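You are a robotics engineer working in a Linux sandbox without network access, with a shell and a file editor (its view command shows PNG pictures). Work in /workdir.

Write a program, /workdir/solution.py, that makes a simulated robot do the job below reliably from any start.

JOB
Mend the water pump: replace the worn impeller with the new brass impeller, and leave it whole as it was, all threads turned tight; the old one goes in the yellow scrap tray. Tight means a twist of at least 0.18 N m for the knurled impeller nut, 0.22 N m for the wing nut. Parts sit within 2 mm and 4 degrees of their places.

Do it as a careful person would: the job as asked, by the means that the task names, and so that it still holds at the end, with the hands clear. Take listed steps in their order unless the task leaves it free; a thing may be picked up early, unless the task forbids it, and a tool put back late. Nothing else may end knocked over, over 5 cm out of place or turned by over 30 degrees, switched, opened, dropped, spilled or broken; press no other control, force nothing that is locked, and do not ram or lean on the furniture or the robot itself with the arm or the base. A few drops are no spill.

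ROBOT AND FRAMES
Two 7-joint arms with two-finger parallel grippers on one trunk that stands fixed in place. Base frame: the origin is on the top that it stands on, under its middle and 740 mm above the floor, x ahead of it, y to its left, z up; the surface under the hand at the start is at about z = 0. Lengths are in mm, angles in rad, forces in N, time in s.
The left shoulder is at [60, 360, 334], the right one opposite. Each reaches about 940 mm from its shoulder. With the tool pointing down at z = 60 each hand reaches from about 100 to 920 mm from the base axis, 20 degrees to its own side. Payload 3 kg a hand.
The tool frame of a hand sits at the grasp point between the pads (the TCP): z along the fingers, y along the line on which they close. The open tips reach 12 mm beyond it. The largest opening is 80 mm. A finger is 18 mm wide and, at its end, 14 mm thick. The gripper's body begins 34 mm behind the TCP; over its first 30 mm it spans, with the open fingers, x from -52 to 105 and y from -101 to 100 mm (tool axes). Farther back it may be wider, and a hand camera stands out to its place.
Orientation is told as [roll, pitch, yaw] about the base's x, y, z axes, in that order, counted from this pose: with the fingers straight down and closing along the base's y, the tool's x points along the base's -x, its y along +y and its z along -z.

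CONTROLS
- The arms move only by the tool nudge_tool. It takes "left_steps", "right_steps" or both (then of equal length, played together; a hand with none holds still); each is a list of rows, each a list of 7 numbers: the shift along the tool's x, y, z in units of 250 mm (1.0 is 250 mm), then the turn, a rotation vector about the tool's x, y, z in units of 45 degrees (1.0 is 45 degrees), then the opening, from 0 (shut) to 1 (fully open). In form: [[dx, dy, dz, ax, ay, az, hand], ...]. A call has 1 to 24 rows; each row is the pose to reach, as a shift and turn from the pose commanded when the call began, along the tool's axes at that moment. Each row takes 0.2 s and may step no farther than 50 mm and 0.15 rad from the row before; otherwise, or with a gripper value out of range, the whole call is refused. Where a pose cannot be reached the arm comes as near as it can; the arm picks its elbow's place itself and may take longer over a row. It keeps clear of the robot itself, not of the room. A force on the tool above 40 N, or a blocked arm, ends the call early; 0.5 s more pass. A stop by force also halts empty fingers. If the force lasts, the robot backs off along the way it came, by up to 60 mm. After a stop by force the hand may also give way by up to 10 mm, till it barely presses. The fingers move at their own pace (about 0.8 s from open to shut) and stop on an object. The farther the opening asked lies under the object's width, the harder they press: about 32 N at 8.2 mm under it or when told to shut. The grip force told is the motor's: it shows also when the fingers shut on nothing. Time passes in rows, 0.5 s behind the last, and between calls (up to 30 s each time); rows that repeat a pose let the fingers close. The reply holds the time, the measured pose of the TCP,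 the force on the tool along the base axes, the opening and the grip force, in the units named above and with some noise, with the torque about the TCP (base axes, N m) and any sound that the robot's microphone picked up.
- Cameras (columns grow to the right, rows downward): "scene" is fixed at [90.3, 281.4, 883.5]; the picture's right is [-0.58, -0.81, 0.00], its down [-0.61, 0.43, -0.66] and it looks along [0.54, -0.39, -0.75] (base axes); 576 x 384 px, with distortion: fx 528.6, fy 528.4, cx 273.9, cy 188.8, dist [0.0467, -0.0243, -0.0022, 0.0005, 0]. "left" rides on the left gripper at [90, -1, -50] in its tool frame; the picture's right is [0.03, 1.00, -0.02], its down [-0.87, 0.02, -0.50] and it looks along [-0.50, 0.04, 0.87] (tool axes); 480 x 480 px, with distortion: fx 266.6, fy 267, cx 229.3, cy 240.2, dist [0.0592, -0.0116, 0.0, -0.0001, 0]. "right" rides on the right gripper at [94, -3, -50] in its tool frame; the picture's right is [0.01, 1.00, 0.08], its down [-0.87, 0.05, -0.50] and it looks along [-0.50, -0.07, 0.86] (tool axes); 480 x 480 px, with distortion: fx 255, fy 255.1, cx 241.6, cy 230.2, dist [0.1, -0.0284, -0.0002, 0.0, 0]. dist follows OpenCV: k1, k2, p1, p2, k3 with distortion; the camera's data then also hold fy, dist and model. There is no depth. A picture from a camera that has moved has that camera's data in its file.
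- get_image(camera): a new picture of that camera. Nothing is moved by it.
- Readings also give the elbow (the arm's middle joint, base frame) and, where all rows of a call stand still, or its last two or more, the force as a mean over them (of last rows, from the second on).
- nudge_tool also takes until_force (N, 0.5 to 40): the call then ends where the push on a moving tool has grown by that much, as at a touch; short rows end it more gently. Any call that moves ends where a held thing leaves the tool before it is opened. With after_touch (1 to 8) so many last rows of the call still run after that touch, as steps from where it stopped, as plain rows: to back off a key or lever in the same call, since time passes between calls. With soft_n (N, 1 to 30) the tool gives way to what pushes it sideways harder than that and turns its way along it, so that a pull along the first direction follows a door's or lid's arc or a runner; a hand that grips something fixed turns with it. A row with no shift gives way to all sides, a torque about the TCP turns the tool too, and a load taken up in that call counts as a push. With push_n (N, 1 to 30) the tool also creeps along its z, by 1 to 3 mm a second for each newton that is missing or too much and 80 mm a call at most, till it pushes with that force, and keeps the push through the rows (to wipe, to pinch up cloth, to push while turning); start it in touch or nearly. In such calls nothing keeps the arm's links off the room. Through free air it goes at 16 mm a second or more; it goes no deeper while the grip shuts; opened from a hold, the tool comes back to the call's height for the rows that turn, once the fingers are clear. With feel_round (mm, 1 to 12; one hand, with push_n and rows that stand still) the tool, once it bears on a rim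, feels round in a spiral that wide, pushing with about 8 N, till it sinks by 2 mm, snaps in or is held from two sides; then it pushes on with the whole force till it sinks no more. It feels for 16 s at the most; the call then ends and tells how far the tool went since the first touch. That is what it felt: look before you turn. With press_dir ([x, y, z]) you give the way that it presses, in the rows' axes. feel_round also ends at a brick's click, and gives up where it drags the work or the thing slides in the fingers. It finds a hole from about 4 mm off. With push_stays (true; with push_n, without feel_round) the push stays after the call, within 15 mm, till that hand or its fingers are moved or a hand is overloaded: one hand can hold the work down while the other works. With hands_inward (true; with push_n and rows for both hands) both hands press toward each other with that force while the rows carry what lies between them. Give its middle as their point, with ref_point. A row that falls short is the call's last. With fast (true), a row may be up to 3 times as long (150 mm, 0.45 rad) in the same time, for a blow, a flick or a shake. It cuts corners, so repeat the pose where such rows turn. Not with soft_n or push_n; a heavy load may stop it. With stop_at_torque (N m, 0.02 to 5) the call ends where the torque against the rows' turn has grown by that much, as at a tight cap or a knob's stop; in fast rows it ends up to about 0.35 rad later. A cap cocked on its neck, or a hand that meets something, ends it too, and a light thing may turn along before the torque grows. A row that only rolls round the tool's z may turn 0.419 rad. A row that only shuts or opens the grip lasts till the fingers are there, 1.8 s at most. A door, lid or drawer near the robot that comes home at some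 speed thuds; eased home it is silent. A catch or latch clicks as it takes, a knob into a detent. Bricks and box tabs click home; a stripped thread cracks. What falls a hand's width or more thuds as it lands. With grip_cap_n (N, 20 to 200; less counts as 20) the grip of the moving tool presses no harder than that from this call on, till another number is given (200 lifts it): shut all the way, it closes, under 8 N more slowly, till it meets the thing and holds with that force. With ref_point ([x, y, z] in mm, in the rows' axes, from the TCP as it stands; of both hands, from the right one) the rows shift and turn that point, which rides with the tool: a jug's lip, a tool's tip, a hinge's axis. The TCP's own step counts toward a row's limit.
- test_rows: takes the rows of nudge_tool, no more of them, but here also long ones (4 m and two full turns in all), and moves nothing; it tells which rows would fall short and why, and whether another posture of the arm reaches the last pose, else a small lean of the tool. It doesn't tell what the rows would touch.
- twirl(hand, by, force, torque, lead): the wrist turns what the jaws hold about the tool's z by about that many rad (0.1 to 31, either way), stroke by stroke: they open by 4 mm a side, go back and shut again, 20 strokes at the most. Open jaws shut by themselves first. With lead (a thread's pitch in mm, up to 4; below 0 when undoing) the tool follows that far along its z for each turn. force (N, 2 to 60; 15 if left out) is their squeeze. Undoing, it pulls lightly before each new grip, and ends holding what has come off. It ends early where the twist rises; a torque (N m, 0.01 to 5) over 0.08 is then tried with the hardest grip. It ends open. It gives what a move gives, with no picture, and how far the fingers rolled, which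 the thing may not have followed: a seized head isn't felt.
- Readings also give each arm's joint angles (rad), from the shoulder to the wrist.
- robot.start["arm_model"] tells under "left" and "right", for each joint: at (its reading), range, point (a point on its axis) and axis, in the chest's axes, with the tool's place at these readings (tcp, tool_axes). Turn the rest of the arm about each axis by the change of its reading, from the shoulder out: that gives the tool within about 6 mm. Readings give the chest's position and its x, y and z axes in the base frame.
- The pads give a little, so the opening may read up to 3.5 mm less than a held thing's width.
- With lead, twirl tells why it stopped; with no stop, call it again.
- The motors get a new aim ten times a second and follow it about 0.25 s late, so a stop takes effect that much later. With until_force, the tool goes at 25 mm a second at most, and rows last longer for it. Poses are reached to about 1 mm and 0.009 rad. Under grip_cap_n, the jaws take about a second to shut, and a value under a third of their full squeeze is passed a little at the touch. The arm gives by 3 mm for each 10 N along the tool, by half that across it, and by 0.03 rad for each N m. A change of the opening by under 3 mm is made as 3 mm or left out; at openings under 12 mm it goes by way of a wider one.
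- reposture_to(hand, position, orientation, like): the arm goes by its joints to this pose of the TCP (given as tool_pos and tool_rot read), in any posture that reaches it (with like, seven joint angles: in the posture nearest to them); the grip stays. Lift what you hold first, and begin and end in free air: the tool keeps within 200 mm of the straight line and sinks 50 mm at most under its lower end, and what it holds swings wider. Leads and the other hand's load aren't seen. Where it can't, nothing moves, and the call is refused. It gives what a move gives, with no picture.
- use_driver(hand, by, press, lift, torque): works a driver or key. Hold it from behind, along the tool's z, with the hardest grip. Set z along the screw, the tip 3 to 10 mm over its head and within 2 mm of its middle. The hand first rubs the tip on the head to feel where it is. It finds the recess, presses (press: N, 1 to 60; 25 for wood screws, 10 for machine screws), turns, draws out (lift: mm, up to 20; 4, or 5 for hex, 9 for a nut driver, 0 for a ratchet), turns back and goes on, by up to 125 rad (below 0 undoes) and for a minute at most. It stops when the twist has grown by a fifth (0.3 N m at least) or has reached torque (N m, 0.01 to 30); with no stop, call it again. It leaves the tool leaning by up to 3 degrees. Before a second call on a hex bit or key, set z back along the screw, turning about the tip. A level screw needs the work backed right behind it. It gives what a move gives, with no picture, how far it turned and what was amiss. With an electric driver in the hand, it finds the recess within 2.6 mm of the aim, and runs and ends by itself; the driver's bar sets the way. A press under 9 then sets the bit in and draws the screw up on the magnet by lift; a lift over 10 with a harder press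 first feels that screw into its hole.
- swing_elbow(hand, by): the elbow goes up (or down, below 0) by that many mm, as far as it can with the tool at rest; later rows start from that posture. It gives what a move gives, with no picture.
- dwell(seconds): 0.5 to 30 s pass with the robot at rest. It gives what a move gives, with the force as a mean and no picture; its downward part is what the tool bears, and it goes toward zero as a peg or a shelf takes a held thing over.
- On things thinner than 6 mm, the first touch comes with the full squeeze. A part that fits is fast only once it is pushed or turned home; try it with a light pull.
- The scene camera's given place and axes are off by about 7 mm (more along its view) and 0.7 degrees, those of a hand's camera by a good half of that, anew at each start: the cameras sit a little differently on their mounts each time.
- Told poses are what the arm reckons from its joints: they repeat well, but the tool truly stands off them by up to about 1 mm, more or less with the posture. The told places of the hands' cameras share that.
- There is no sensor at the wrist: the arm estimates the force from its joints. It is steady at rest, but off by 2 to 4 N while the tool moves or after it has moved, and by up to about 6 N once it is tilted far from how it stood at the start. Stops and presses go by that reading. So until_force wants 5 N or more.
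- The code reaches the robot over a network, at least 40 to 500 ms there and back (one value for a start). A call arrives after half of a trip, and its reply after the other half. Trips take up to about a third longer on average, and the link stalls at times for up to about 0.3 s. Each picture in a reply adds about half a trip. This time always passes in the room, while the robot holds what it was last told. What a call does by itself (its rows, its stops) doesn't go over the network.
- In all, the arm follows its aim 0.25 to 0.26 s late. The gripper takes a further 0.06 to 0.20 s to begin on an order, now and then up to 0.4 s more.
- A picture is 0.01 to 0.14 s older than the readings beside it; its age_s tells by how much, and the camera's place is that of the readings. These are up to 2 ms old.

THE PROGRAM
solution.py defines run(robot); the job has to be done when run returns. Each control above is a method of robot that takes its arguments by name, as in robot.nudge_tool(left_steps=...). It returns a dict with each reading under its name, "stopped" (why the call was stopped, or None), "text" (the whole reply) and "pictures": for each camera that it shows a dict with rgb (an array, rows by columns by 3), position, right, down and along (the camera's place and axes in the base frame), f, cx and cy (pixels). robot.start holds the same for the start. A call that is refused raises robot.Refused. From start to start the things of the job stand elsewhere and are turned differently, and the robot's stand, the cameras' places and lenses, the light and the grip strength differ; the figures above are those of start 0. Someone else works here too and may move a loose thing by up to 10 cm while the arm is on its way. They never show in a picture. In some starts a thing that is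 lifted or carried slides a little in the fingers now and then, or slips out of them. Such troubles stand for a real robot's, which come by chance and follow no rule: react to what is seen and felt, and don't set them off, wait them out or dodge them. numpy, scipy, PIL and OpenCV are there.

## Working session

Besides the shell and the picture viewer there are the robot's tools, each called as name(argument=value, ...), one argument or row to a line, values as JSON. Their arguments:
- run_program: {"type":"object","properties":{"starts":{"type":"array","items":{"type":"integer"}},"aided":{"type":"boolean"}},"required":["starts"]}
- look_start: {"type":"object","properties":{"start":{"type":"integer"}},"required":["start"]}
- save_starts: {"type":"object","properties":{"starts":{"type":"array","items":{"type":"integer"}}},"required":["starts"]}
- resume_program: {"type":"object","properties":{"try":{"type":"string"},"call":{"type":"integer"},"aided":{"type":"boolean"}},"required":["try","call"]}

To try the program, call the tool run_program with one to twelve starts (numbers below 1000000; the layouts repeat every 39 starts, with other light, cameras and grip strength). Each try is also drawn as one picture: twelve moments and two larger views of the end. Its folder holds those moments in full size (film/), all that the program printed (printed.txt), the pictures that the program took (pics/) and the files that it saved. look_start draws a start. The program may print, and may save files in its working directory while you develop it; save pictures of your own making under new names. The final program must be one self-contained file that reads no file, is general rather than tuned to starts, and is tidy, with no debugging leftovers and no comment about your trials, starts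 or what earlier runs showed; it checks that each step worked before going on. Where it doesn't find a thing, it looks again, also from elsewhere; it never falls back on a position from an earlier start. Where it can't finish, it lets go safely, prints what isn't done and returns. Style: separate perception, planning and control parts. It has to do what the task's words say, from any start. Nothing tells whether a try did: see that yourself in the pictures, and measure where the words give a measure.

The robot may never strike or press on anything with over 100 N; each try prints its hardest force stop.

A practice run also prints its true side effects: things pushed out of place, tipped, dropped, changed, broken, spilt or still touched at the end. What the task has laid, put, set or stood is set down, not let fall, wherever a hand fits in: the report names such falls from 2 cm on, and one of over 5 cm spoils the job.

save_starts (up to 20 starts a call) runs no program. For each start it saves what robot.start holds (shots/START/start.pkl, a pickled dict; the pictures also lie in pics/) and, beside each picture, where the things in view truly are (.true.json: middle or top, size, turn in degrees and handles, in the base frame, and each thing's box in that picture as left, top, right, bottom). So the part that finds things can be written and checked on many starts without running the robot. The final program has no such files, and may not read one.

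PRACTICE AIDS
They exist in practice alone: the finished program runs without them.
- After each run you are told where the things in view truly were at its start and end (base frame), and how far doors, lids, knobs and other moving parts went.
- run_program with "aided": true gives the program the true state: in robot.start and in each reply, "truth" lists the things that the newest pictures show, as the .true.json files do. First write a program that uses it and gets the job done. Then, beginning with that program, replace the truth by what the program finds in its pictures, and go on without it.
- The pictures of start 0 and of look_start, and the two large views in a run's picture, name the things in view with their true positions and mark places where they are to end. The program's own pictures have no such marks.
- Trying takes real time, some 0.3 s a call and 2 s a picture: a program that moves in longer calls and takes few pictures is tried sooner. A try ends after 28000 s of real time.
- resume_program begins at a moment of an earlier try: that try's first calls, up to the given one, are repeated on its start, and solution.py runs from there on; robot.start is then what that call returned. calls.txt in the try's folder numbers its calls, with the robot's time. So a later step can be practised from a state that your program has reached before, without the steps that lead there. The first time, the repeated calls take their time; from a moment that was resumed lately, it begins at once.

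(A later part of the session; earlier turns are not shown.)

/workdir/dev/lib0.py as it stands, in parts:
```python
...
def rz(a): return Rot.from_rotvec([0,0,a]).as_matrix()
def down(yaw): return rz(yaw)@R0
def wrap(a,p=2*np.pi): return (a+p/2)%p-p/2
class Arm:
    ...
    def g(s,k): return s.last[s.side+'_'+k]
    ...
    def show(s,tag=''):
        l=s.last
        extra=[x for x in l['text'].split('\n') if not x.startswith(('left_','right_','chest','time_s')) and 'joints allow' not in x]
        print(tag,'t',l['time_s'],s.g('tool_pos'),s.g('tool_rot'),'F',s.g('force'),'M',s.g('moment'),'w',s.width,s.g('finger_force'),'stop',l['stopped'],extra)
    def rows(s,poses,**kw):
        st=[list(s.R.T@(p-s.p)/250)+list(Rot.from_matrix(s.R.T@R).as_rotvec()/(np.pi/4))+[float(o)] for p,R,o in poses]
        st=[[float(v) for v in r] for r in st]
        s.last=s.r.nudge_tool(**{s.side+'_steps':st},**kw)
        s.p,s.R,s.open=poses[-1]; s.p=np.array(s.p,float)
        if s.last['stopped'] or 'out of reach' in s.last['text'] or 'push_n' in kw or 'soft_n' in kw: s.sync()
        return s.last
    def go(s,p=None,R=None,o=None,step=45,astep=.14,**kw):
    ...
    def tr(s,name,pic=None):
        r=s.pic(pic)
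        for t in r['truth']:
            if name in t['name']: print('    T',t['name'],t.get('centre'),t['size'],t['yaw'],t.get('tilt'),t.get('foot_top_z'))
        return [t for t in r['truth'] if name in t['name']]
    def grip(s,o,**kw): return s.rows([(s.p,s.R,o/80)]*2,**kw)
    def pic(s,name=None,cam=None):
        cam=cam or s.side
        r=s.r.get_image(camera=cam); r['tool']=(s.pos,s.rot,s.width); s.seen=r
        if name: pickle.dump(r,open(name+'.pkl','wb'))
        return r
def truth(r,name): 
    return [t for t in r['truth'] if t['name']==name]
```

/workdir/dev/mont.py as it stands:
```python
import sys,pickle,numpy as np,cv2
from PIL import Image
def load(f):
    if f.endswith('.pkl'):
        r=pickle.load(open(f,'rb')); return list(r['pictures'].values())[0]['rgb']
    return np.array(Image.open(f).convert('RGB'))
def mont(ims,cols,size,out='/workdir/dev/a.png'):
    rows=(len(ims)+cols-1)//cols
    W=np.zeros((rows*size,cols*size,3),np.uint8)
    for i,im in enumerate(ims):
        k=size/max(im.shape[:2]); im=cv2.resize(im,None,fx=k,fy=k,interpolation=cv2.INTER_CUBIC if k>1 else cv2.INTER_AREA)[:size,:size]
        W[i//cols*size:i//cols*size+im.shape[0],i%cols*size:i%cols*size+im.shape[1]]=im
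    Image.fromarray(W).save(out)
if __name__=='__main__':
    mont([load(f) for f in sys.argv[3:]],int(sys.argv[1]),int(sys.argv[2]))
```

run_program(
  starts=[0],
  aided=true,
)

```text
start 0: the program ran to its end; ended at 103 s after 41 calls; force stops 3, the hardest at 50 N; side effects: wp cover is still touched; picture: runs/004_start0/film.png
truly, at the start (base frame, mm): new brass impeller middle [545.0, 60.0, 13.0], turned 98.0 degrees; pump inlet cover middle [705.0, -5.0, 158.0], turned -170.0 degrees; knurled impeller nut middle [705.0, -5.0, 158.0], turned -170.0 degrees; wing nut middle [770.0, 6.0, 154.0], turned -170.0 degrees; wing nut middle [639.0, -17.0, 154.0], turned -170.0 degrees; pan top [431.0, -86.0, 4.0], turned -154.0 degrees; leaflet middle [700.0, -284.0, 142.0], turned -169.0 degrees; yellow scrap tray middle [431.0, -86.0, 15.0], turned -154.0 degrees
truly, at the end (base frame, mm): new brass impeller middle [545.0, 60.0, 13.0], turned 98.0 degrees; pump inlet cover middle [705.0, -6.0, 158.0], turned -170.0 degrees; wing nut middle [639.0, -17.0, 155.0], turned -114.0 degrees; pan top [431.0, -86.0, 4.0], turned -154.0 degrees; yellow scrap tray middle [431.0, -86.0, 15.0], turned -154.0 degrees; leaflet middle [700.0, -284.0, 142.0], turned -169.0 degrees
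.0127 0.0017]
   err [ 0.2  1.3 -3.8] [-0.0008  0.0161 -0.0023]
   err [ 0.2  1.2 -3.7] [-0.0012  0.0069  0.0037]
   err [ 0.5  1.6 -2.7] [ 0.0027  0.0076 -0.0003]
grip t 31.5 [639.6, -18.0, 164.2] [0.009, -0.002, -1.395] F [-0.6, 2.4, 0.8] M [0.14, -0.5, -0.01] w 36.3 31.7 stop None ['stops so far: 2, the hardest at 44 N']
turn t 33.0 [639.8, -17.9, 164.0] [0.011, 0.002, -1.152] F [4.6, 1.5, -0.6] M [-0.03, -0.14, -0.01] w 36.3 32.2 stop None ['stops so far: 2, the hardest at 44 N']
turn t 34.2 [640.3, -17.8, 164.0] [0.01, 0.01, -0.901] F [5.9, -0.3, -1.8] M [0.03, 0.01, -0.08] w 36.3 32.2 stop None ['stops so far: 2, the hardest at 44 N']
turn t 35.4 [640.7, -17.4, 164.3] [0.011, 0.007, -0.653] F [5.2, 2.7, 0.3] M [-0.09, -0.2, -0.04] w 36.3 31.9 stop None ['stops so far: 2, the hardest at 44 N']
turn t 36.6 [641.0, -17.1, 164.3] [0.012, 0.016, -0.396] F [5.7, 2.9, -1.3] M [-0.12, -0.14, -0.09] w 36.3 32.2 stop None ['stops so far: 2, the hardest at 44 N']
turn t 37.8 [641.4, -16.8, 164.5] [0.014, 0.016, -0.149] F [6.3, 2.3, -1.0] M [-0.07, -0.04, -0.09] w 36.3 32.1 stop None ['stops so far: 2, the hardest at 44 N']
turn t 38.9 [641.4, -16.4, 164.5] [0.018, 0.017, 0.102] F [6.3, 3.7, -0.9] M [-0.06, -0.14, -0.02] w 36.3 31.5 stop None ['stops so far: 2, the hardest at 44 N']
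    T wing nut [770.0, 6.0, 154.0] [37.0, 16.0, 19.0] -170.0 0 [144.0, 164.0]
    T wing nut [639.0, -17.0, 154.0] [37.0, 16.0, 19.0] -85.0 0 [145.0, 164.0]
twirl t 60.1 [633.6, -11.6, 162.2] [-0.002, 0.029, -0.684] F [-1.0, 0.2, -0.6] M [0.12, -0.13, -0.08] w 14.3 18.7 stop the grip shut on nothing ['stops so far: 2, the hardest at 44 N', 'fingers rolled: -1.047', 'strokes: 1', 'stopped: the grip shut on nothing']
    T wing nut [770.0, 6.0, 154.0] [37.0, 16.0, 19.0] -170.0 0 [144.0, 164.0]
    T wing nut [639.0, -17.0, 155.0] [37.0, 16.0, 19.0] -24.0 0 [145.0, 164.0]
twirl t 102.7 [632.1, -18.6, 167.4] [0.035, -0.01, 1.581] F [-1.9, 0.8, 0.2] M [0.13, -0.15, 0.06] w 57.3 0.0 stop the force on the tool passed its limit at 50 N (the readings are from after the stop); the commanded pose is now the measured one ['stops so far: 3, the hardest at 50 N', 'stopped: the force on the tool passed its limit at 50 N (the readings are from after the stop); the commanded pose is now the measured one', 'fingers rolled: -4.869', 'strokes: 5']
    T wing nut [770.0, 6.0, 154.0] [37.0, 16.0, 19.0] -170.0 0 [144.0, 164.0]
    T wing nut [639.0, -17.0, 155.0] [37.0, 16.0, 19.0] -114.0 0 [146.0, 165.0]
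```

```bash
cd /workdir; d=$(ls -d runs/* | tail -1); cut -c1-400 $d/printed.txt; cd $d;  python3 ../../dev/mont.py 3 560 b?.pkl
```

```text
dict_keys(['stopped', 'text', 'time_s', 'left_tool_pos', 'left_tool_rot', 'left_force', 'left_moment', 'left_width', 'left_finger_force', 'left_joint angles', 'left_elbow', 'right_tool_pos', 'right_tool_rot', 'right_force', 'right_moment', 'right_width', 'right_finger_force', 'right_joint angles', 'right_elbow', "left joints allow a turn about the tool's z of", 'chest position', 'chest axes', 'tru
   err [-0.1  0.5 -0.6] [-0.0003  0.002  -0.0013]
   err [ 0.3 -1.   0.6] [-0.0023  0.0016 -0.0013]
   err [ 0.4  0.9 -0.7] [ 0.0058 -0.0041  0.0047]
   err [-0.6 -0.8  0.8] [-0.0035  0.0024 -0.0053]
   err [ 0.1  0.2 -0.3] [-0.0035  0.0024  0.0047]
   err [ 0.1  0.2 -0.1] [ 0.0036 -0.0034  0.0037]
 t 13.1 [639.0, -17.2, 194.1] [-0.003, -0.003, -1.391] F [0.0, 0.2, -0.8] M [0.09, 0.01, -0.09] w 50.0 0.0 stop None []
 t 14.0 [639.0, -17.2, 194.1] [-0.003, -0.003, -1.391] F [0.1, 0.2, -0.8] M [0.08, 0.02, -0.08] w 50.0 0.1 stop None []
 t 15.0 [639.5, -16.4, 194.2] [-0.003, -0.003, -1.391] F [0.9, 1.1, -1.1] M [-0.04, 0.06, -0.12] w 50.0 0.1 stop None []
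 t 16.0 [640.4, -17.0, 194.0] [-0.003, -0.003, -1.391] F [-0.7, 0.8, -1.0] M [-0.06, -0.07, -0.11] w 50.0 0.1 stop None []
 t 17.0 [640.4, -17.0, 194.1] [-0.003, -0.003, -1.391] F [-0.6, 0.7, -0.8] M [-0.05, -0.07, -0.12] w 50.0 0.1 stop None []
 t 17.9 [639.9, -16.6, 194.1] [-0.003, -0.003, -1.391] F [1.2, 0.5, -1.1] M [-0.03, 0.1, -0.11] w 50.0 0.1 stop None []
 t 18.9 [639.8, -16.7, 193.7] [-0.003, -0.003, -1.391] F [0.9, -0.1, -1.0] M [0.04, 0.05, -0.09] w 50.0 0.1 stop None []
 t 19.9 [639.8, -16.7, 193.7] [-0.003, -0.003, -1.391] F [0.6, 0.0, -1.1] M [0.02, 0.03, -0.09] w 50.0 0.0 stop None []
 t 20.9 [639.1, -17.8, 193.5] [-0.003, -0.003, -1.391] F [0.4, -0.3, -0.7] M [0.09, 0.02, -0.1] w 50.0 0.0 stop None []
 t 21.9 [639.1, -17.7, 193.6] [-0.003, -0.003, -1.391] F [0.4, -0.3, -0.8] M [0.1, 0.01, -0.08] w 50.0 0.1 stop None []
   err [ 0.8 -0.1 -6.1] [-0.0011 -0.0053 -0.0053]
   err [ 0.2  1.  -4.5] [ 0.0021  0.0166 -0.0033]
   err [ 0.2  1.  -4. ] [0.0029 0.0127 0.0017]
   err [ 0.2  1.3 -3.8] [-0.0008  0.0161 -0.0023]
   err [ 0.2  1.2 -3.7] [-0.0012  0.0069  0.0037]
   err [ 0.5  1.6 -2.7] [ 0.0027  0.0076 -0.0003]
grip t 31.5 [639.6, -18.0, 164.2] [0.009, -0.002, -1.395] F [-0.6, 2.4, 0.8] M [0.14, -0.5, -0.01] w 36.3 31.7 stop None ['stops so far: 2, the hardest at 44 N']
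turn t 33.0 [639.8, -17.9, 164.0] [0.011, 0.002, -1.152] F [4.6, 1.5, -0.6] M [-0.03, -0.14, -0.01] w 36.3 32.2 stop None ['stops so far: 2, the hardest at 44 N']
turn t 34.2 [640.3, -17.8, 164.0] [0.01, 0.01, -0.901] F [5.9, -0.3, -1.8] M [0.03, 0.01, -0.08] w 36.3 32.2 stop None ['stops so far: 2, the hardest at 44 N']
turn t 35.4 [640.7, -17.4, 164.3] [0.011, 0.007, -0.653] F [5.2, 2.7, 0.3] M [-0.09, -0.2, -0.04] w 36.3 31.9 stop None ['stops so far: 2, the hardest at 44 N']
turn t 36.6 [641.0, -17.1, 164.3] [0.012, 0.016, -0.396] F [5.7, 2.9, -1.3] M [-0.12, -0.14, -0.09] w 36.3 32.2 stop None ['stops so far: 2, the hardest at 44 N']
turn t 37.8 [641.4, -16.8, 164.5] [0.014, 0.016, -0.149] F [6.3, 2.3, -1.0] M [-0.07, -0.04, -0.09] w 36.3 32.1 stop None ['stops so far: 2, the hardest at 44 N']
turn t 38.9 [641.4, -16.4, 164.5] [0.018, 0.017, 0.102] F [6.3, 3.7, -0.9] M [-0.06, -0.14, -0.02] w 36.3 31.5 stop None ['stops so far: 2, the hardest at 44 N']
    T wing nut [770.0, 6.0, 154.0] [37.0, 16.0, 19.0] -170.0 0 [144.0, 164.0]
    T wing nut [639.0, -17.0, 154.0] [37.0, 16.0, 19.0] -85.0 0 [145.0, 164.0]
twirl t 60.1 [633.6, -11.6, 162.2] [-0.002, 0.029, -0.684] F [-1.0, 0.2, -0.6] M [0.12, -0.13, -0.08] w 14.3 18.7 stop the grip shut on nothing ['stops so far: 2, the hardest at 44 N', 'fingers rolled: -1.047', 'strokes: 1', 'stopped: the grip shut on nothing']
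    T wing nut [770.0, 6.0, 154.0] [37.0, 16.0, 19.0] -170.0 0 [144.0, 164.0]
    T wing nut [639.0, -17.0, 155.0] [37.0, 16.0, 19.0] -24.0 0 [145.0, 164.0]
twirl t 102.7 [632.1, -18.6, 167.4] [0.035, -0.01, 1.581] F [-1.9, 0.8, 0.2] M [0.13, -0.15, 0.06] w 57.3 0.0 stop the force on the tool passed its limit at 50 N (the readings are from after the stop); the commanded pose is now the measured one ['stops so far: 3, the hardest at 50 N', 'stopped: the force on the tool passed its limit at 50 N (the readings are from after the stop); the commanded pos
    T wing nut [770.0, 6.0, 154.0] [37.0, 16.0, 19.0] -170.0 0 [144.0, 164.0]
    T wing nut [639.0, -17.0, 155.0] [37.0, 16.0, 19.0] -114.0 0 [146.0, 165.0]
```

View /workdir/dev/a.png

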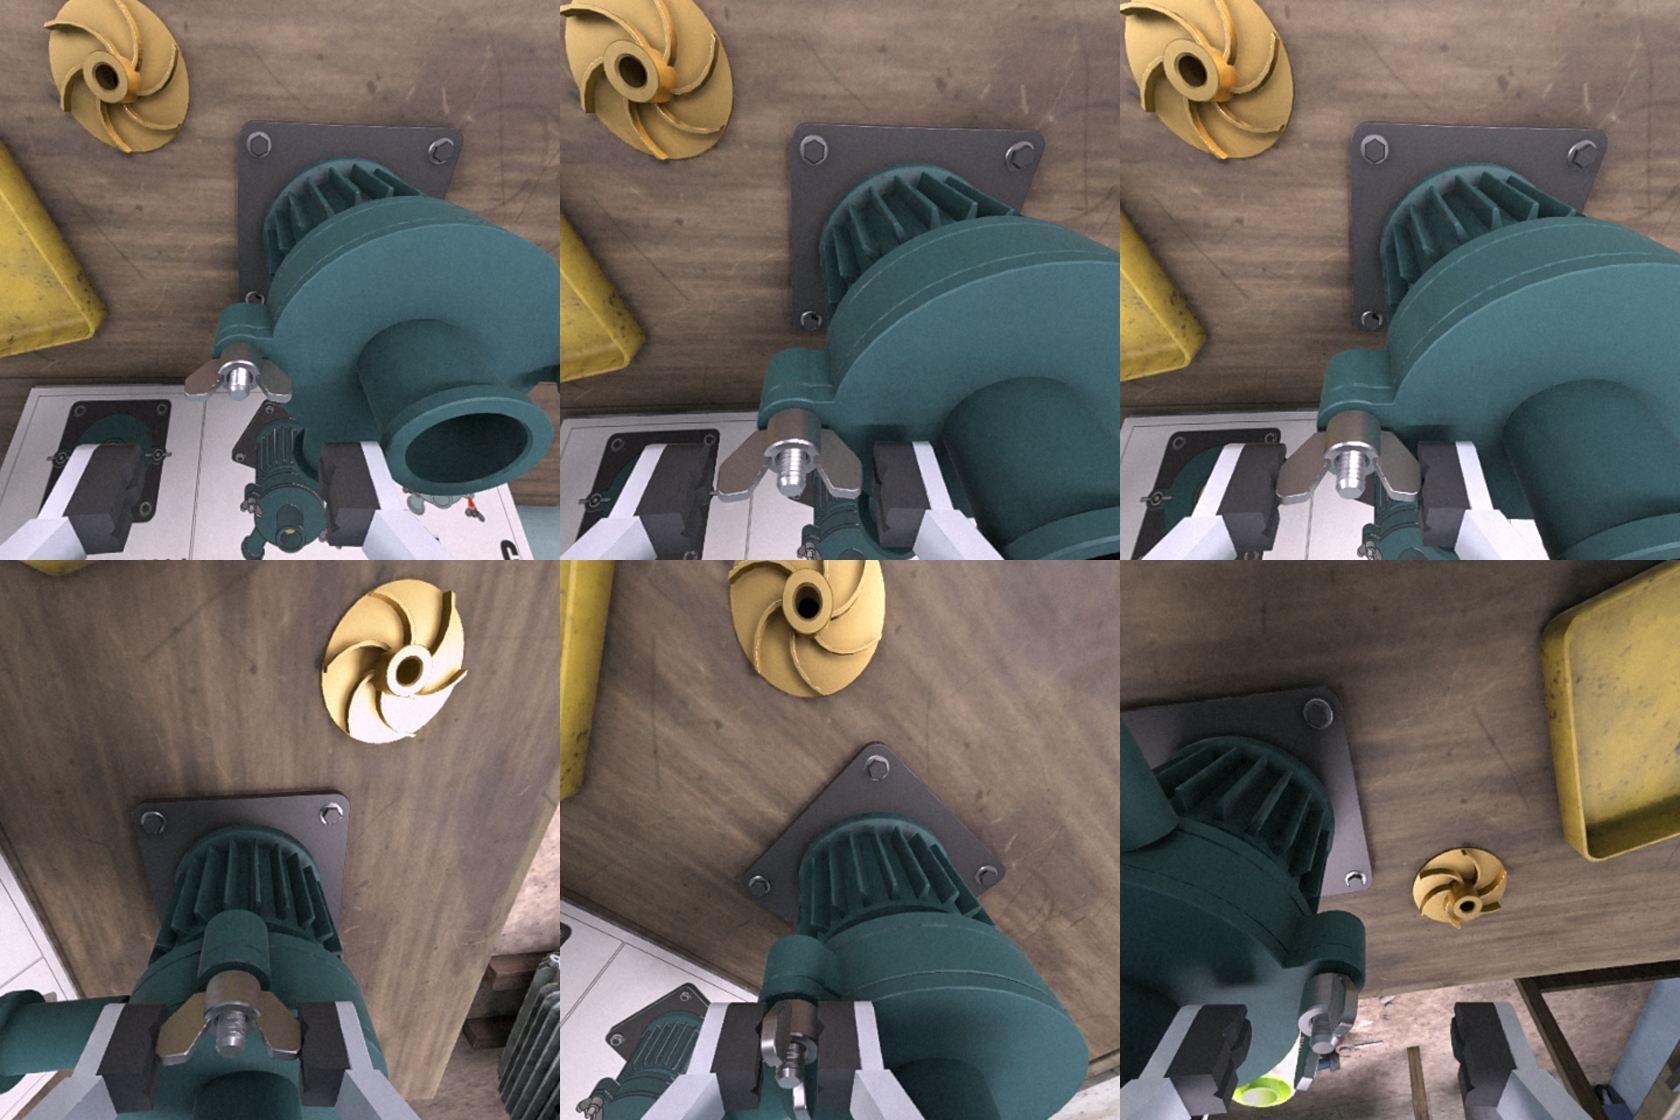

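```bash
cd /workdir; cat dev/lib0.py - > solution.py <<'E'
def run(robot):
    A=Arm(robot,'left')
    W=sorted(truth(robot.start,'wing nut'),key=lambda t:t['centre'][0])[0]
    p=np.array([639.3,-16.8,164]); yaw=wrap(np.radians(W['yaw']+90)+3.0,np.pi)-3.0
    yaw=-1.396-np.pi
    B=Arm(robot,'right'); 
    A.go([500,0,400],down(1.0)); A.show()
    B.go([500,-200,330],Rot.from_rotvec([1.0,0,0]).as_matrix()@down(1.57)); B.show()
    B.go([470,-70,340]); B.show(); B.pic('c0')
    B.go([500,-200,330])
    B.go([350,-330,480],down(0))
    A.go(p+[0,0,80],down(-1.4),o=43); A.go(R=down(-3)); A.go(R=down(yaw)); A.show(); print(A.g('joint angles'))
    A.go(p+[0,0,4],down(yaw),until_force=8); A.show(); A.pic('c1')
    A.grip(0,grip_cap_n=30); A.show('grip'); A.pic('c2')
    z=0
    for k in range(8):
        P=[(p+[0,0,4+z],down(yaw+np.pi*i/8),0) for i in range(1,9)]
        A.rows(P); A.show('turn'); 
        if k==0: print(A.g('joint angles'))
        P=[(p+[0,0,4+z],down(yaw+np.pi),43/80)]
        P+=[(p+[0,0,4+z],down(yaw+np.pi*i/8),43/80) for i in range(7,-1,-1)]
        z+=.7
        P+=[(p+[0,0,4+z],down(yaw),43/80),(p+[0,0,4+z],down(yaw),0)]
        A.rows(P); A.show('back')
        print([ (t['centre'],t['yaw'],t['foot_top_z']) for t in truth(A.last,'wing nut') if t['centre'][0]<700])
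    A.tr('wing','c3')
E
```

```text
(no output)
```

run_program(
  starts=[0],
  aided=true,
)

```text
start 0: the program ran to its end; ended at 86 s after 30 calls; force stops 0; side effects: wp wing1 is still touched; picture: runs/005_start0/film.png
truly, at the start (base frame, mm): new brass impeller middle [545.0, 60.0, 13.0], turned 98.0 degrees; pump inlet cover middle [705.0, -5.0, 158.0], turned -170.0 degrees; knurled impeller nut middle [705.0, -5.0, 158.0], turned -170.0 degrees; wing nut middle [770.0, 6.0, 154.0], turned -170.0 degrees; wing nut middle [639.0, -17.0, 154.0], turned -170.0 degrees; pan top [431.0, -86.0, 4.0], turned -154.0 degrees; leaflet middle [700.0, -284.0, 142.0], turned -169.0 degrees; yellow scrap tray middle [431.0, -86.0, 15.0], turned -154.0 degrees
truly, at the end (base frame, mm): new brass impeller middle [545.0, 60.0, 13.0], turned 98.0 degrees; pump inlet cover middle [705.0, -5.0, 158.0], turned -170.0 degrees; wing nut middle [770.0, 6.0, 154.0], turned -170.0 degrees; wing nut middle [639.0, -17.0, 159.0], turned -173.0 degrees; pan top [431.0, -86.0, 4.0], turned -154.0 degrees; yellow scrap tray middle [431.0, -86.0, 15.0], turned -154.0 degrees; leaflet middle [700.0, -284.0, 142.0], turned -169.0 degrees
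[-2.4, 4.3, 3.7] M [0.08, 0.14, 0.03] w 36.1 31.8 stop None []
[0.284, 0.642, 0.351, 1.611, -0.26, 0.937, -0.667]
back t 37.4 [639.4, -16.8, 168.8] [0.0, -0.002, 1.742] F [0.1, -1.3, -1.7] M [0.21, -0.01, -0.11] w 36.1 32.2 stop None []
[([639.0, -17.0, 155.0], 10.0, [145.0, 164.0])]
turn t 39.8 [639.2, -15.9, 169.4] [0.0, 0.002, -1.389] F [-3.4, 4.6, 1.3] M [0.03, -0.06, -0.12] w 36.1 32.3 stop None []
back t 44.7 [639.4, -16.8, 169.8] [-0.003, 0.0, 1.743] F [2.3, 0.6, -1.5] M [0.15, -0.06, -0.05] w 36.1 31.3 stop None []
[([639.0, -17.0, 155.0], -169.0, [146.0, 165.0])]
turn t 47.1 [639.2, -16.0, 170.1] [-0.002, 0.003, -1.389] F [-2.3, 4.2, 1.1] M [0.28, 0.0, 0.0] w 36.1 32.4 stop None []
back t 51.0 [639.6, -16.9, 169.7] [0.002, -0.002, 1.747] F [-0.9, -0.9, -2.3] M [0.13, -0.28, -0.11] w 36.1 32.3 stop None []
[([639.0, -17.0, 156.0], 13.0, [146.0, 166.0])]
turn t 53.4 [639.3, -15.8, 170.4] [0.002, -0.002, -1.389] F [0.3, 4.2, 0.2] M [0.16, 0.12, -0.17] w 36.1 32.5 stop None []
back t 58.1 [639.6, -17.5, 171.6] [0.0, -0.004, 1.747] F [0.2, -1.9, -1.3] M [0.17, 0.01, -0.08] w 36.1 31.4 stop None []
[([639.0, -17.0, 156.0], -168.0, [147.0, 166.0])]
turn t 60.5 [639.3, -16.4, 172.3] [0.0, 0.002, -1.388] F [1.5, 2.4, 2.0] M [0.06, 0.1, -0.01] w 36.1 31.2 stop None []
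back t 64.8 [639.2, -16.7, 171.6] [-0.002, 0.0, 1.746] F [2.4, -0.5, -0.5] M [0.13, 0.01, -0.15] w 36.1 32.0 stop None []
[([639.0, -17.0, 157.0], 6.0, [147.0, 167.0])]
turn t 67.2 [639.1, -16.1, 172.1] [-0.002, 0.0, -1.393] F [-1.7, 2.9, 0.7] M [0.36, -0.01, -0.13] w 36.1 32.0 stop None []
back t 71.9 [639.5, -16.7, 172.2] [0.0, 0.002, 1.742] F [0.8, -1.2, -2.8] M [0.14, 0.11, -0.09] w 36.1 32.2 stop None []
[([639.0, -17.0, 158.0], -174.0, [148.0, 167.0])]
turn t 74.3 [639.2, -16.2, 172.7] [0.002, 0.002, -1.391] F [-1.6, 4.3, -0.6] M [0.07, 0.15, -0.13] w 36.1 31.8 stop None []
back t 79.0 [639.3, -16.7, 172.4] [0.0, 0.003, 1.744] F [1.5, -1.0, -0.2] M [0.14, 0.04, -0.07] w 36.1 32.2 stop None []
[([639.0, -17.0, 158.0], 7.0, [149.0, 168.0])]
turn t 81.3 [639.2, -16.4, 173.1] [0.003, 0.003, -1.398] F [-2.7, 3.3, -0.5] M [0.27, -0.1, -0.03] w 36.1 31.8 stop None []
back t 86.0 [639.4, -17.0, 174.0] [-0.003, 0.002, 1.747] F [0.4, -2.3, -1.5] M [0.23, -0.04, -0.16] w 36.1 31.2 stop None []
[([639.0, -17.0, 159.0], -173.0, [149.0, 169.0])]
    T wing nut [770.0, 6.0, 154.0] [37.0, 16.0, 19.0] -170.0 0 [144.0, 164.0]
    T wing nut [639.0, -17.0, 159.0] [37.0, 16.0, 19.0] -173.0 0 [149.0, 169.0]
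```

```bash
cd /workdir; d=$(ls -d runs/* | tail -1); cut -c1-300 $d/printed.txt | head -14; cd $d;  python3 ../../dev/mont.py 2 640 c?.pkl
```

```text
 t 2.3 [499.9, -0.8, 400.4] [0.002, -0.005, 1.004] F [1.3, -0.2, -2.8] M [0.09, 0.15, -0.03] w 80.0 0.1 stop None []
 t 5.7 [500.5, -200.3, 330.7] [-0.003, -1.0, 1.569] F [0.9, 0.7, -1.3] M [0.46, -0.03, 0.3] w 80.0 0.1 stop None []
 t 7.3 [469.5, -70.2, 340.0] [-0.005, -0.998, 1.571] F [0.3, 1.1, -2.9] M [0.44, -0.15, 0.17] w 80.0 0.0 stop None []
 t 23.8 [638.7, -16.8, 244.1] [-0.002, -0.002, 1.742] F [1.6, -0.8, -1.2] M [0.24, 0.14, 0.01] w 43.0 0.0 stop None []
[-0.127, 0.74, 0.93, 1.538, -0.627, 1.185, -3.622]
 t 27.7 [639.2, -17.3, 168.2] [-0.004, -0.002, 1.743] F [1.8, -1.2, 0.6] M [0.16, 0.14, -0.11] w 43.0 0.0 stop None []
grip t 30.0 [639.4, -17.0, 168.3] [-0.004, -0.002, 1.743] F [2.1, -2.0, 0.8] M [0.17, -0.02, -0.02] w 36.1 32.3 stop None []
turn t 32.7 [639.1, -15.9, 168.8] [-0.002, 0.004, -1.393] F [-2.4, 4.3, 3.7] M [0.08, 0.14, 0.03] w 36.1 31.8 stop None []
[0.284, 0.642, 0.351, 1.611, -0.26, 0.937, -0.667]
back t 37.4 [639.4, -16.8, 168.8] [0.0, -0.002, 1.742] F [0.1, -1.3, -1.7] M [0.21, -0.01, -0.11] w 36.1 32.2 stop None []
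[([639.0, -17.0, 155.0], 10.0, [145.0, 164.0])]
turn t 39.8 [639.2, -15.9, 169.4] [0.0, 0.002, -1.389] F [-3.4, 4.6, 1.3] M [0.03, -0.06, -0.12] w 36.1 32.3 stop None []
back t 44.7 [639.4, -16.8, 169.8] [-0.003, 0.0, 1.743] F [2.3, 0.6, -1.5] M [0.15, -0.06, -0.05] w 36.1 31.3 stop None []
[([639.0, -17.0, 155.0], -169.0, [146.0, 165.0])]
```

View /workdir/dev/a.png

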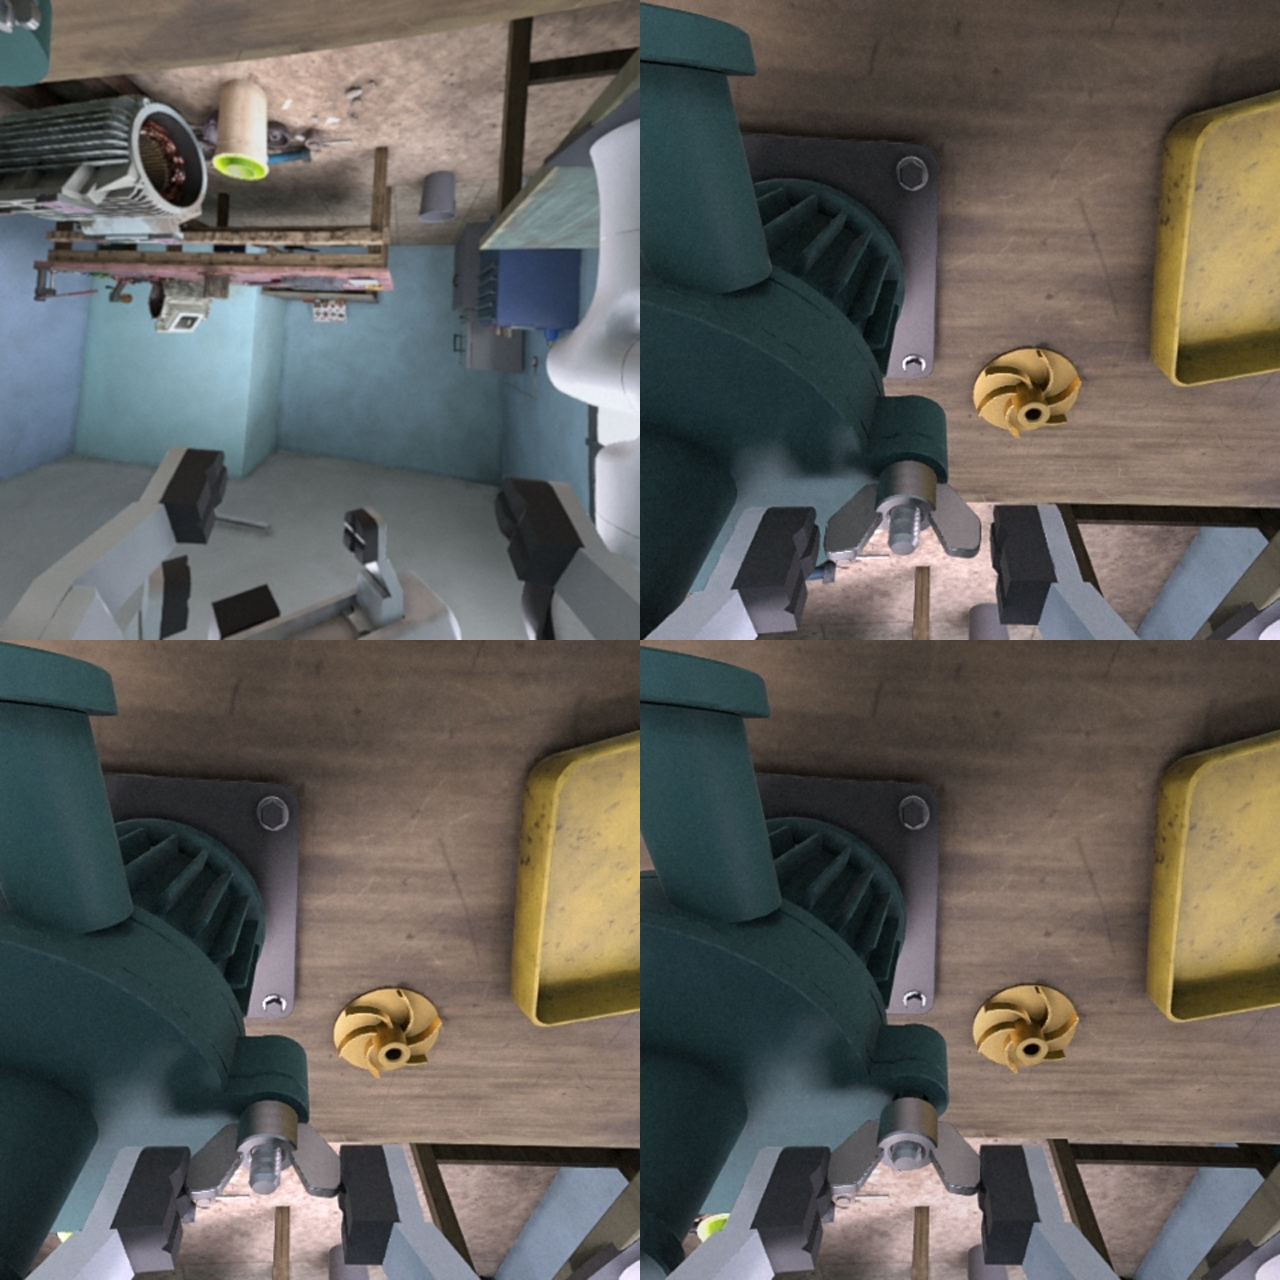

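```bash
cd /workdir; tail -3 runs/005_start0/calls.txt; cat dev/lib0.py - > solution.py <<'E'
def run(robot):
    A=Arm(robot,'left')
    p=np.array([639.3,-16.8,164]); yaw=-1.396-np.pi
    z=5.6
    A.p=p+[0,0,4+z]; A.R=down(yaw)
    z=4.8
    T=lambda:print([ (t['centre'],t['yaw'],t['tilt'],t['foot_top_z']) for t in truth(A.last,'wing nut') if t['centre'][0]<700])
    for k in range(24):
        P=[(p+[0,0,4+z+.6*i/8],down(yaw+np.pi*i/8),0) for i in range(1,9)]
        P=[(p+[0,0,4+z],down(yaw),0)]*(k==0)+[(p+[0,0,4+z],down(yaw+np.pi*i/8),0) for i in range(1,9)]
        z+=.6
        P+=[(p+[0,0,4+z+4],down(yaw+np.pi),0)]*2
        A.rows(P); A.show('turn'); T()
        if A.g('force')[2]>-4:
            A.pic('d0')
            A.go(A.p+[0,0,10]); A.show('lift'); T(); A.pic('d1'); A.go(A.p+[0,0,15]); A.show('lift'); T(); A.pic('d2'); break
        P=[(p+[0,0,4+z],down(yaw+np.pi),0),(p+[0,0,4+z],down(yaw+np.pi),43/80)]
        P+=[(p+[0,0,4+z],down(yaw+np.pi*i/8),43/80) for i in range(7,-1,-1)]
        P+=[(p+[0,0,4+z],down(yaw),43/80),(p+[0,0,4+z],down(yaw),0)]
        A.rows(P)
E
```

```text
28 81.3 s nudge_tool
29 86.0 s nudge_tool
30 86.2 s get_image
```

resume_program(
  try="runs/005_start0",
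  call=29,
  aided=true,
)

```text
start 0: the program ran to its end; ended at 129 s after 16 calls; force stops 0; side effects: wp wing1 is still touched; picture: runs/006_start0/film.png
truly, at the start (base frame, mm): new brass impeller middle [545.0, 60.0, 13.0], turned 98.0 degrees; pump inlet cover middle [705.0, -5.0, 158.0], turned -170.0 degrees; knurled impeller nut middle [705.0, -5.0, 158.0], turned -170.0 degrees; wing nut middle [770.0, 6.0, 154.0], turned -170.0 degrees; wing nut middle [639.0, -17.0, 154.0], turned -170.0 degrees; pan top [431.0, -86.0, 4.0], turned -154.0 degrees; leaflet middle [700.0, -284.0, 142.0], turned -169.0 degrees; yellow scrap tray middle [431.0, -86.0, 15.0], turned -154.0 degrees
truly, at the end (base frame, mm): new brass impeller middle [545.0, 60.0, 13.0], turned 98.0 degrees; pump inlet cover middle [705.0, -5.0, 158.0], turned -170.0 degrees; knurled impeller nut middle [705.0, -5.0, 158.0], turned -170.0 degrees; wing nut middle [770.0, 6.0, 154.0], turned -170.0 degrees; wing nut middle [639.0, -18.0, 191.0], turned -172.0 degrees; pan top [431.0, -86.0, 4.0], turned -154.0 degrees; leaflet middle [700.0, -284.0, 142.0], turned -169.0 degrees; yellow scrap tray middle [431.0, -86.0, 15.0], turned -154.0 degrees
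turn t 88.9 [639.3, -16.0, 174.6] [-0.003, 0.002, -1.395] F [-3.2, 2.1, -4.9] M [0.04, -0.32, 0.0] w 36.1 31.6 stop None []
[([639.0, -17.0, 159.0], 7.0, 0, [150.0, 169.0])]
turn t 96.2 [639.2, -15.3, 174.2] [-0.002, 0.003, -1.394] F [-1.4, 2.0, -8.6] M [0.19, -0.23, -0.01] w 36.1 31.7 stop None []
[([639.0, -17.0, 160.0], -173.0, 0, [150.0, 170.0])]
turn t 103.7 [639.4, -16.0, 174.9] [0.0, 0.003, -1.389] F [-1.3, 1.4, -8.3] M [0.21, -0.27, -0.07] w 36.1 31.9 stop None []
[([639.0, -17.0, 161.0], 8.0, 0, [151.0, 170.0])]
turn t 110.9 [639.2, -15.9, 175.6] [0.0, 0.002, -1.393] F [0.1, 3.2, -8.5] M [0.0, 0.14, -0.15] w 36.1 31.7 stop None []
[([639.0, -17.0, 161.0], -172.0, 0, [151.0, 171.0])]
turn t 118.2 [639.2, -15.9, 175.8] [0.0, 0.004, -1.395] F [0.5, 2.0, -9.2] M [0.1, -0.02, -0.05] w 36.1 31.9 stop None []
[([639.0, -17.0, 162.0], 8.0, 0, [152.0, 171.0])]
turn t 125.3 [639.1, -16.6, 180.3] [-0.002, 0.0, -1.397] F [-0.7, 0.1, -2.5] M [0.28, -0.09, -0.21] w 36.1 32.0 stop None []
[([639.0, -17.0, 166.0], -172.0, 1, [156.0, 176.0])]
lift t 126.7 [639.4, -17.2, 190.2] [-0.004, -0.002, -1.398] F [0.7, 1.6, -1.0] M [-0.13, 0.1, -0.23] w 36.1 31.9 stop None []
[([639.0, -18.0, 176.0], -172.0, 0, [166.0, 186.0])]
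lift t 128.1 [639.1, -16.8, 205.3] [-0.004, 0.0, -1.398] F [0.9, -0.3, -1.9] M [0.15, 0.09, 0.01] w 36.1 32.0 stop None []
[([639.0, -18.0, 191.0], -172.0, 1, [181.0, 201.0])]
```

```bash
cd /workdir; tail -2 runs/006_start0/calls.txt; cat dev/lib0.py - > solution.py <<'E'
def run(robot):
    A=Arm(robot,'left'); A.open=0
    p=np.array([639.3,-16.4,164]); yaw=-1.396-np.pi
    A.p=np.array([639.3,-16.8,164+4+8.4+4+25]); A.R=down(-1.396)
    T=lambda:print('     ',[ (t['centre'],t['yaw'],t['tilt'],t['foot_top_z']) for t in truth(A.last,'wing nut') if t['centre'][0]<700])
    for off in [(0,0),(1,0),(0,1),(2,0),(0,-2),(3,0)]:
        A.go(p+[off[0],off[1],28]); 
        A.go(p+[off[0],off[1],8],until_force=6); A.show(str(off)); T()
        if off[0]==3:
            A.rows([(A.p,A.R,0)]*3,push_n=8,feel_round=4); A.show('feel'); T()
        A.go([A.p[0],A.p[1],164+28]); 
    A.go(p+[0,0,28]); A.go(p+[0,0,8],until_force=6); A.show('on'); T()
    z=A.p[2]-168
    for k in range(18):
        P=[(p+[0,0,4+z-.6*(8-i)/8],down(yaw+np.pi*i/8),0) for i in range(7,-1,-1)]
        z-=.6
        A.rows(P,stop_at_torque=.3); A.show('turn'); T()
        if A.last['stopped']: break
        P=[(p+[0,0,4+z],down(yaw),43/80)]
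        P+=[(p+[0,0,4+z],down(yaw+np.pi*i/8),43/80) for i in range(1,9)]
        P+=[(p+[0,0,4+z],down(yaw+np.pi),43/80),(p+[0,0,4+z],down(yaw+np.pi),0)]
        A.rows(P)
    A.pic('e0')
    for k in range(14):
        A.go(R=rz(-.08)@A.R); A.show('more'); T()
    A.pic('e1')
E
```

```text
44 128.1 s nudge_tool
45 128.4 s get_image
```

resume_program(
  try="runs/006_start0",
  call=44,
  aided=true,
)

```text
start 0: the program crashed; ended at 165 s after 22 calls; force stops 0; side effects: wp wing1 is still touched; picture: runs/007_start0/film.png
truly, at the start (base frame, mm): new brass impeller middle [545.0, 60.0, 13.0], turned 98.0 degrees; pump inlet cover middle [705.0, -5.0, 158.0], turned -170.0 degrees; knurled impeller nut middle [705.0, -5.0, 158.0], turned -170.0 degrees; wing nut middle [770.0, 6.0, 154.0], turned -170.0 degrees; wing nut middle [639.0, -17.0, 154.0], turned -170.0 degrees; pan top [431.0, -86.0, 4.0], turned -154.0 degrees; leaflet middle [700.0, -284.0, 142.0], turned -169.0 degrees; yellow scrap tray middle [431.0, -86.0, 15.0], turned -154.0 degrees
truly, at the end (base frame, mm): new brass impeller middle [545.0, 60.0, 13.0], turned 98.0 degrees; pump inlet cover middle [705.0, -5.0, 158.0], turned -170.0 degrees; wing nut middle [770.0, 6.0, 154.0], turned -170.0 degrees; wing nut middle [639.0, -17.0, 162.0], turned 174.0 degrees; pan top [431.0, -86.0, 4.0], turned -154.0 degrees; yellow scrap tray middle [431.0, -86.0, 15.0], turned -154.0 degrees; leaflet middle [700.0, -284.0, 142.0], turned -169.0 degrees
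, 184.2] [-0.004, 0.001, -1.398] F [-0.2, 1.2, 1.9] M [0.06, -0.02, -0.12] w 0.0 24.0 stop stopped in row 1 (left hand): the force on the tool changed by as much as was asked; the commanded pose now lies on the row's line, as far along as the tool got ["stopped in row 1 (left hand): the force on the tool changed by as much as was asked; the commanded pose now lies on the row's line, as far along as the tool got"]
      [([639.0, -17.0, 162.0], -170.0, 0, [152.0, 172.0])]
(3, 0) t 148.1 [642.0, -16.7, 184.5] [-0.002, 0.001, -1.398] F [-0.3, 0.5, 0.4] M [0.04, -0.03, -0.04] w 0.0 23.9 stop stopped in row 1 (left hand): the force on the tool changed by as much as was asked; the commanded pose now lies on the row's line, as far along as the tool got ["stopped in row 1 (left hand): the force on the tool changed by as much as was asked; the commanded pose now lies on the row's line, as far along as the tool got"]
      [([639.0, -17.0, 162.0], -170.0, 0, [152.0, 172.0])]
feel t 161.3 [631.7, -20.1, 184.0] [0.004, -0.007, -1.407] F [7.0, -1.0, 5.6] M [0.16, 0.03, -0.14] w 0.0 24.0 stop None ['the left tool went since the first touch: [-10.0, -3.6, 0.0]']
      [([639.0, -17.0, 162.0], 174.0, 0, [152.0, 172.0])]
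on t 164.6 [635.3, -16.4, 184.3] [-0.003, -0.002, -1.407] F [-0.7, 0.8, -0.2] M [0.08, 0.01, -0.02] w 0.0 24.1 stop stopped in row 1 (left hand): the force on the tool changed by as much as was asked; the commanded pose now lies on the row's line, as far along as the tool got ["stopped in row 1 (left hand): the force on the tool changed by as much as was asked; the commanded pose now lies on the row's line, as far along as the tool got"]
      [([639.0, -17.0, 162.0], 174.0, 0, [152.0, 172.0])]
Traceback (most recent call last):
  File "solution.py", line 74, in run
    A.rows(P,stop_at_torque=.3); A.show('turn'); T()
    ~~~~~~^^^^^^^^^^^^^^^^^^^^^
  File "solution.py", line 25, in rows
    s.last=s.r.nudge_tool(**{s.side+'_steps':st},**kw)
           ~~~~~~~~~~~~~~^^^^^^^^^^^^^^^^^^^^^^^^^^^^^
Refused: row 1 steps farther than a row can; nothing moved
```

```bash
cd /workdir; d=$(ls -d runs/* | tail -1); cut -c1-330 $d/printed.txt | head -52
```

```text
(0, 0) t 130.8 [639.2, -16.0, 176.4] [-0.004, -0.001, -1.398] F [-1.0, 0.0, 1.4] M [0.14, -0.12, 0.01] w 36.1 31.8 stop stopped in row 1 (left hand): the force on the tool changed by as much as was asked; the commanded pose now lies on the row's line, as far along as the tool got ["stopped in row 1 (left hand): the force on the 
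      [([639.0, -17.0, 162.0], -172.0, 0, [152.0, 172.0])]
(1, 0) t 134.4 [640.3, -16.6, 184.3] [-0.002, -0.001, -1.398] F [-1.2, -0.6, -0.1] M [0.19, -0.13, -0.08] w 0.0 24.3 stop stopped in row 1 (left hand): the force on the tool changed by as much as was asked; the commanded pose now lies on the row's line, as far along as the tool got ["stopped in row 1 (left hand): the force on th
      [([639.0, -17.0, 162.0], -170.0, 0, [152.0, 172.0])]
(0, 1) t 137.8 [639.3, -15.4, 184.1] [-0.002, -0.001, -1.398] F [-0.7, -0.3, 1.1] M [0.1, -0.13, -0.07] w 0.0 24.1 stop stopped in row 1 (left hand): the force on the tool changed by as much as was asked; the commanded pose now lies on the row's line, as far along as the tool got ["stopped in row 1 (left hand): the force on the 
      [([639.0, -17.0, 162.0], -170.0, 0, [152.0, 172.0])]
(2, 0) t 141.3 [641.4, -15.9, 184.4] [-0.002, -0.001, -1.398] F [-0.2, 0.8, 0.6] M [0.03, 0.02, -0.01] w 0.0 24.1 stop stopped in row 1 (left hand): the force on the tool changed by as much as was asked; the commanded pose now lies on the row's line, as far along as the tool got ["stopped in row 1 (left hand): the force on the t
      [([639.0, -17.0, 162.0], -170.0, 0, [152.0, 172.0])]
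(0, -2) t 144.7 [639.4, -18.7, 184.2] [-0.004, 0.001, -1.398] F [-0.2, 1.2, 1.9] M [0.06, -0.02, -0.12] w 0.0 24.0 stop stopped in row 1 (left hand): the force on the tool changed by as much as was asked; the commanded pose now lies on the row's line, as far along as the tool got ["stopped in row 1 (left hand): the force on the 
      [([639.0, -17.0, 162.0], -170.0, 0, [152.0, 172.0])]
(3, 0) t 148.1 [642.0, -16.7, 184.5] [-0.002, 0.001, -1.398] F [-0.3, 0.5, 0.4] M [0.04, -0.03, -0.04] w 0.0 23.9 stop stopped in row 1 (left hand): the force on the tool changed by as much as was asked; the commanded pose now lies on the row's line, as far along as the tool got ["stopped in row 1 (left hand): the force on the t
      [([639.0, -17.0, 162.0], -170.0, 0, [152.0, 172.0])]
feel t 161.3 [631.7, -20.1, 184.0] [0.004, -0.007, -1.407] F [7.0, -1.0, 5.6] M [0.16, 0.03, -0.14] w 0.0 24.0 stop None ['the left tool went since the first touch: [-10.0, -3.6, 0.0]']
      [([639.0, -17.0, 162.0], 174.0, 0, [152.0, 172.0])]
on t 164.6 [635.3, -16.4, 184.3] [-0.003, -0.002, -1.407] F [-0.7, 0.8, -0.2] M [0.08, 0.01, -0.02] w 0.0 24.1 stop stopped in row 1 (left hand): the force on the tool changed by as much as was asked; the commanded pose now lies on the row's line, as far along as the tool got ["stopped in row 1 (left hand): the force on the tool
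      [([639.0, -17.0, 162.0], 174.0, 0, [152.0, 172.0])]
Traceback (most recent call last):
  File "solution.py", line 74, in run
    A.rows(P,stop_at_torque=.3); A.show('turn'); T()
    ~~~~~~^^^^^^^^^^^^^^^^^^^^^
  File "solution.py", line 25, in rows
    s.last=s.r.nudge_tool(**{s.side+'_steps':st},**kw)
           ~~~~~~~~~~~~~~^^^^^^^^^^^^^^^^^^^^^^^^^^^^^
Refused: row 1 steps farther than a row can; nothing moved
```

```bash
cd /workdir; python3 - <<'E'
s=open('dev/lib0.py').read()
s=s.replace("'stop',l['stopped'],extra)","[x[:110] for x in extra])")
open('dev/lib0.py','w').write(s)
E
cat dev/lib0.py - > solution.py <<'E'
def run(robot):
    A=Arm(robot,'left'); A.open=0
    p=np.array([639.3,-16.4,164]); yaw=-1.396-np.pi
    A.p=np.array([639.3,-16.8,164+4+8.4+4+25]); A.R=down(-1.396)
    T=lambda:print('     ',[ (t['centre'],t['yaw'],t['tilt']) for t in truth(A.last,'wing nut') if t['centre'][0]<700])
    for dz in (.05,.2,1,3):
        try:
            A.rows([(A.p+[0,0,dz],rz(.39)@A.R,0),(A.p,A.R,0)]); print('ok',dz)
        except robot.Refused as e: print(dz,e)
    for off in [(1,0),(0,1),(2,0),(0,-2),(3,0)]:
        A.go(p+[off[0],off[1],28]); 
        A.go(p+[off[0],off[1],17],until_force=6); A.show(str(off)); T()
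        A.go([A.p[0],A.p[1],164+28]); T()
    A.go(p+[0,0,28]); A.go(p+[0,0,8],until_force=6); A.show('on'); T()
    z=A.p[2]-168
    A.go(p+[0,0,4+z],down(yaw+np.pi))
    for k in range(18):
        P=[(p+[0,0,4+z],down(yaw+np.pi*i/8),0) for i in range(7,-1,-1)]
        A.rows(P,stop_at_torque=.3); A.show('turn'); T()
        if A.last['stopped']: break
        P=[(p+[0,0,4+z],down(yaw),43/80)]
        P+=[(p+[0,0,4+z],down(yaw+np.pi*i/8),43/80) for i in range(1,9)]
        z-=.6
        P+=[(p+[0,0,4+z],down(yaw+np.pi),43/80),(p+[0,0,4+z],down(yaw+np.pi),0)]
        A.rows(P)
    A.pic('e0')
    for k in range(14):
        A.go(R=rz(-.08)@A.R); A.show('more'); T()
    A.pic('e1')
E
```

```text
(no output)
```

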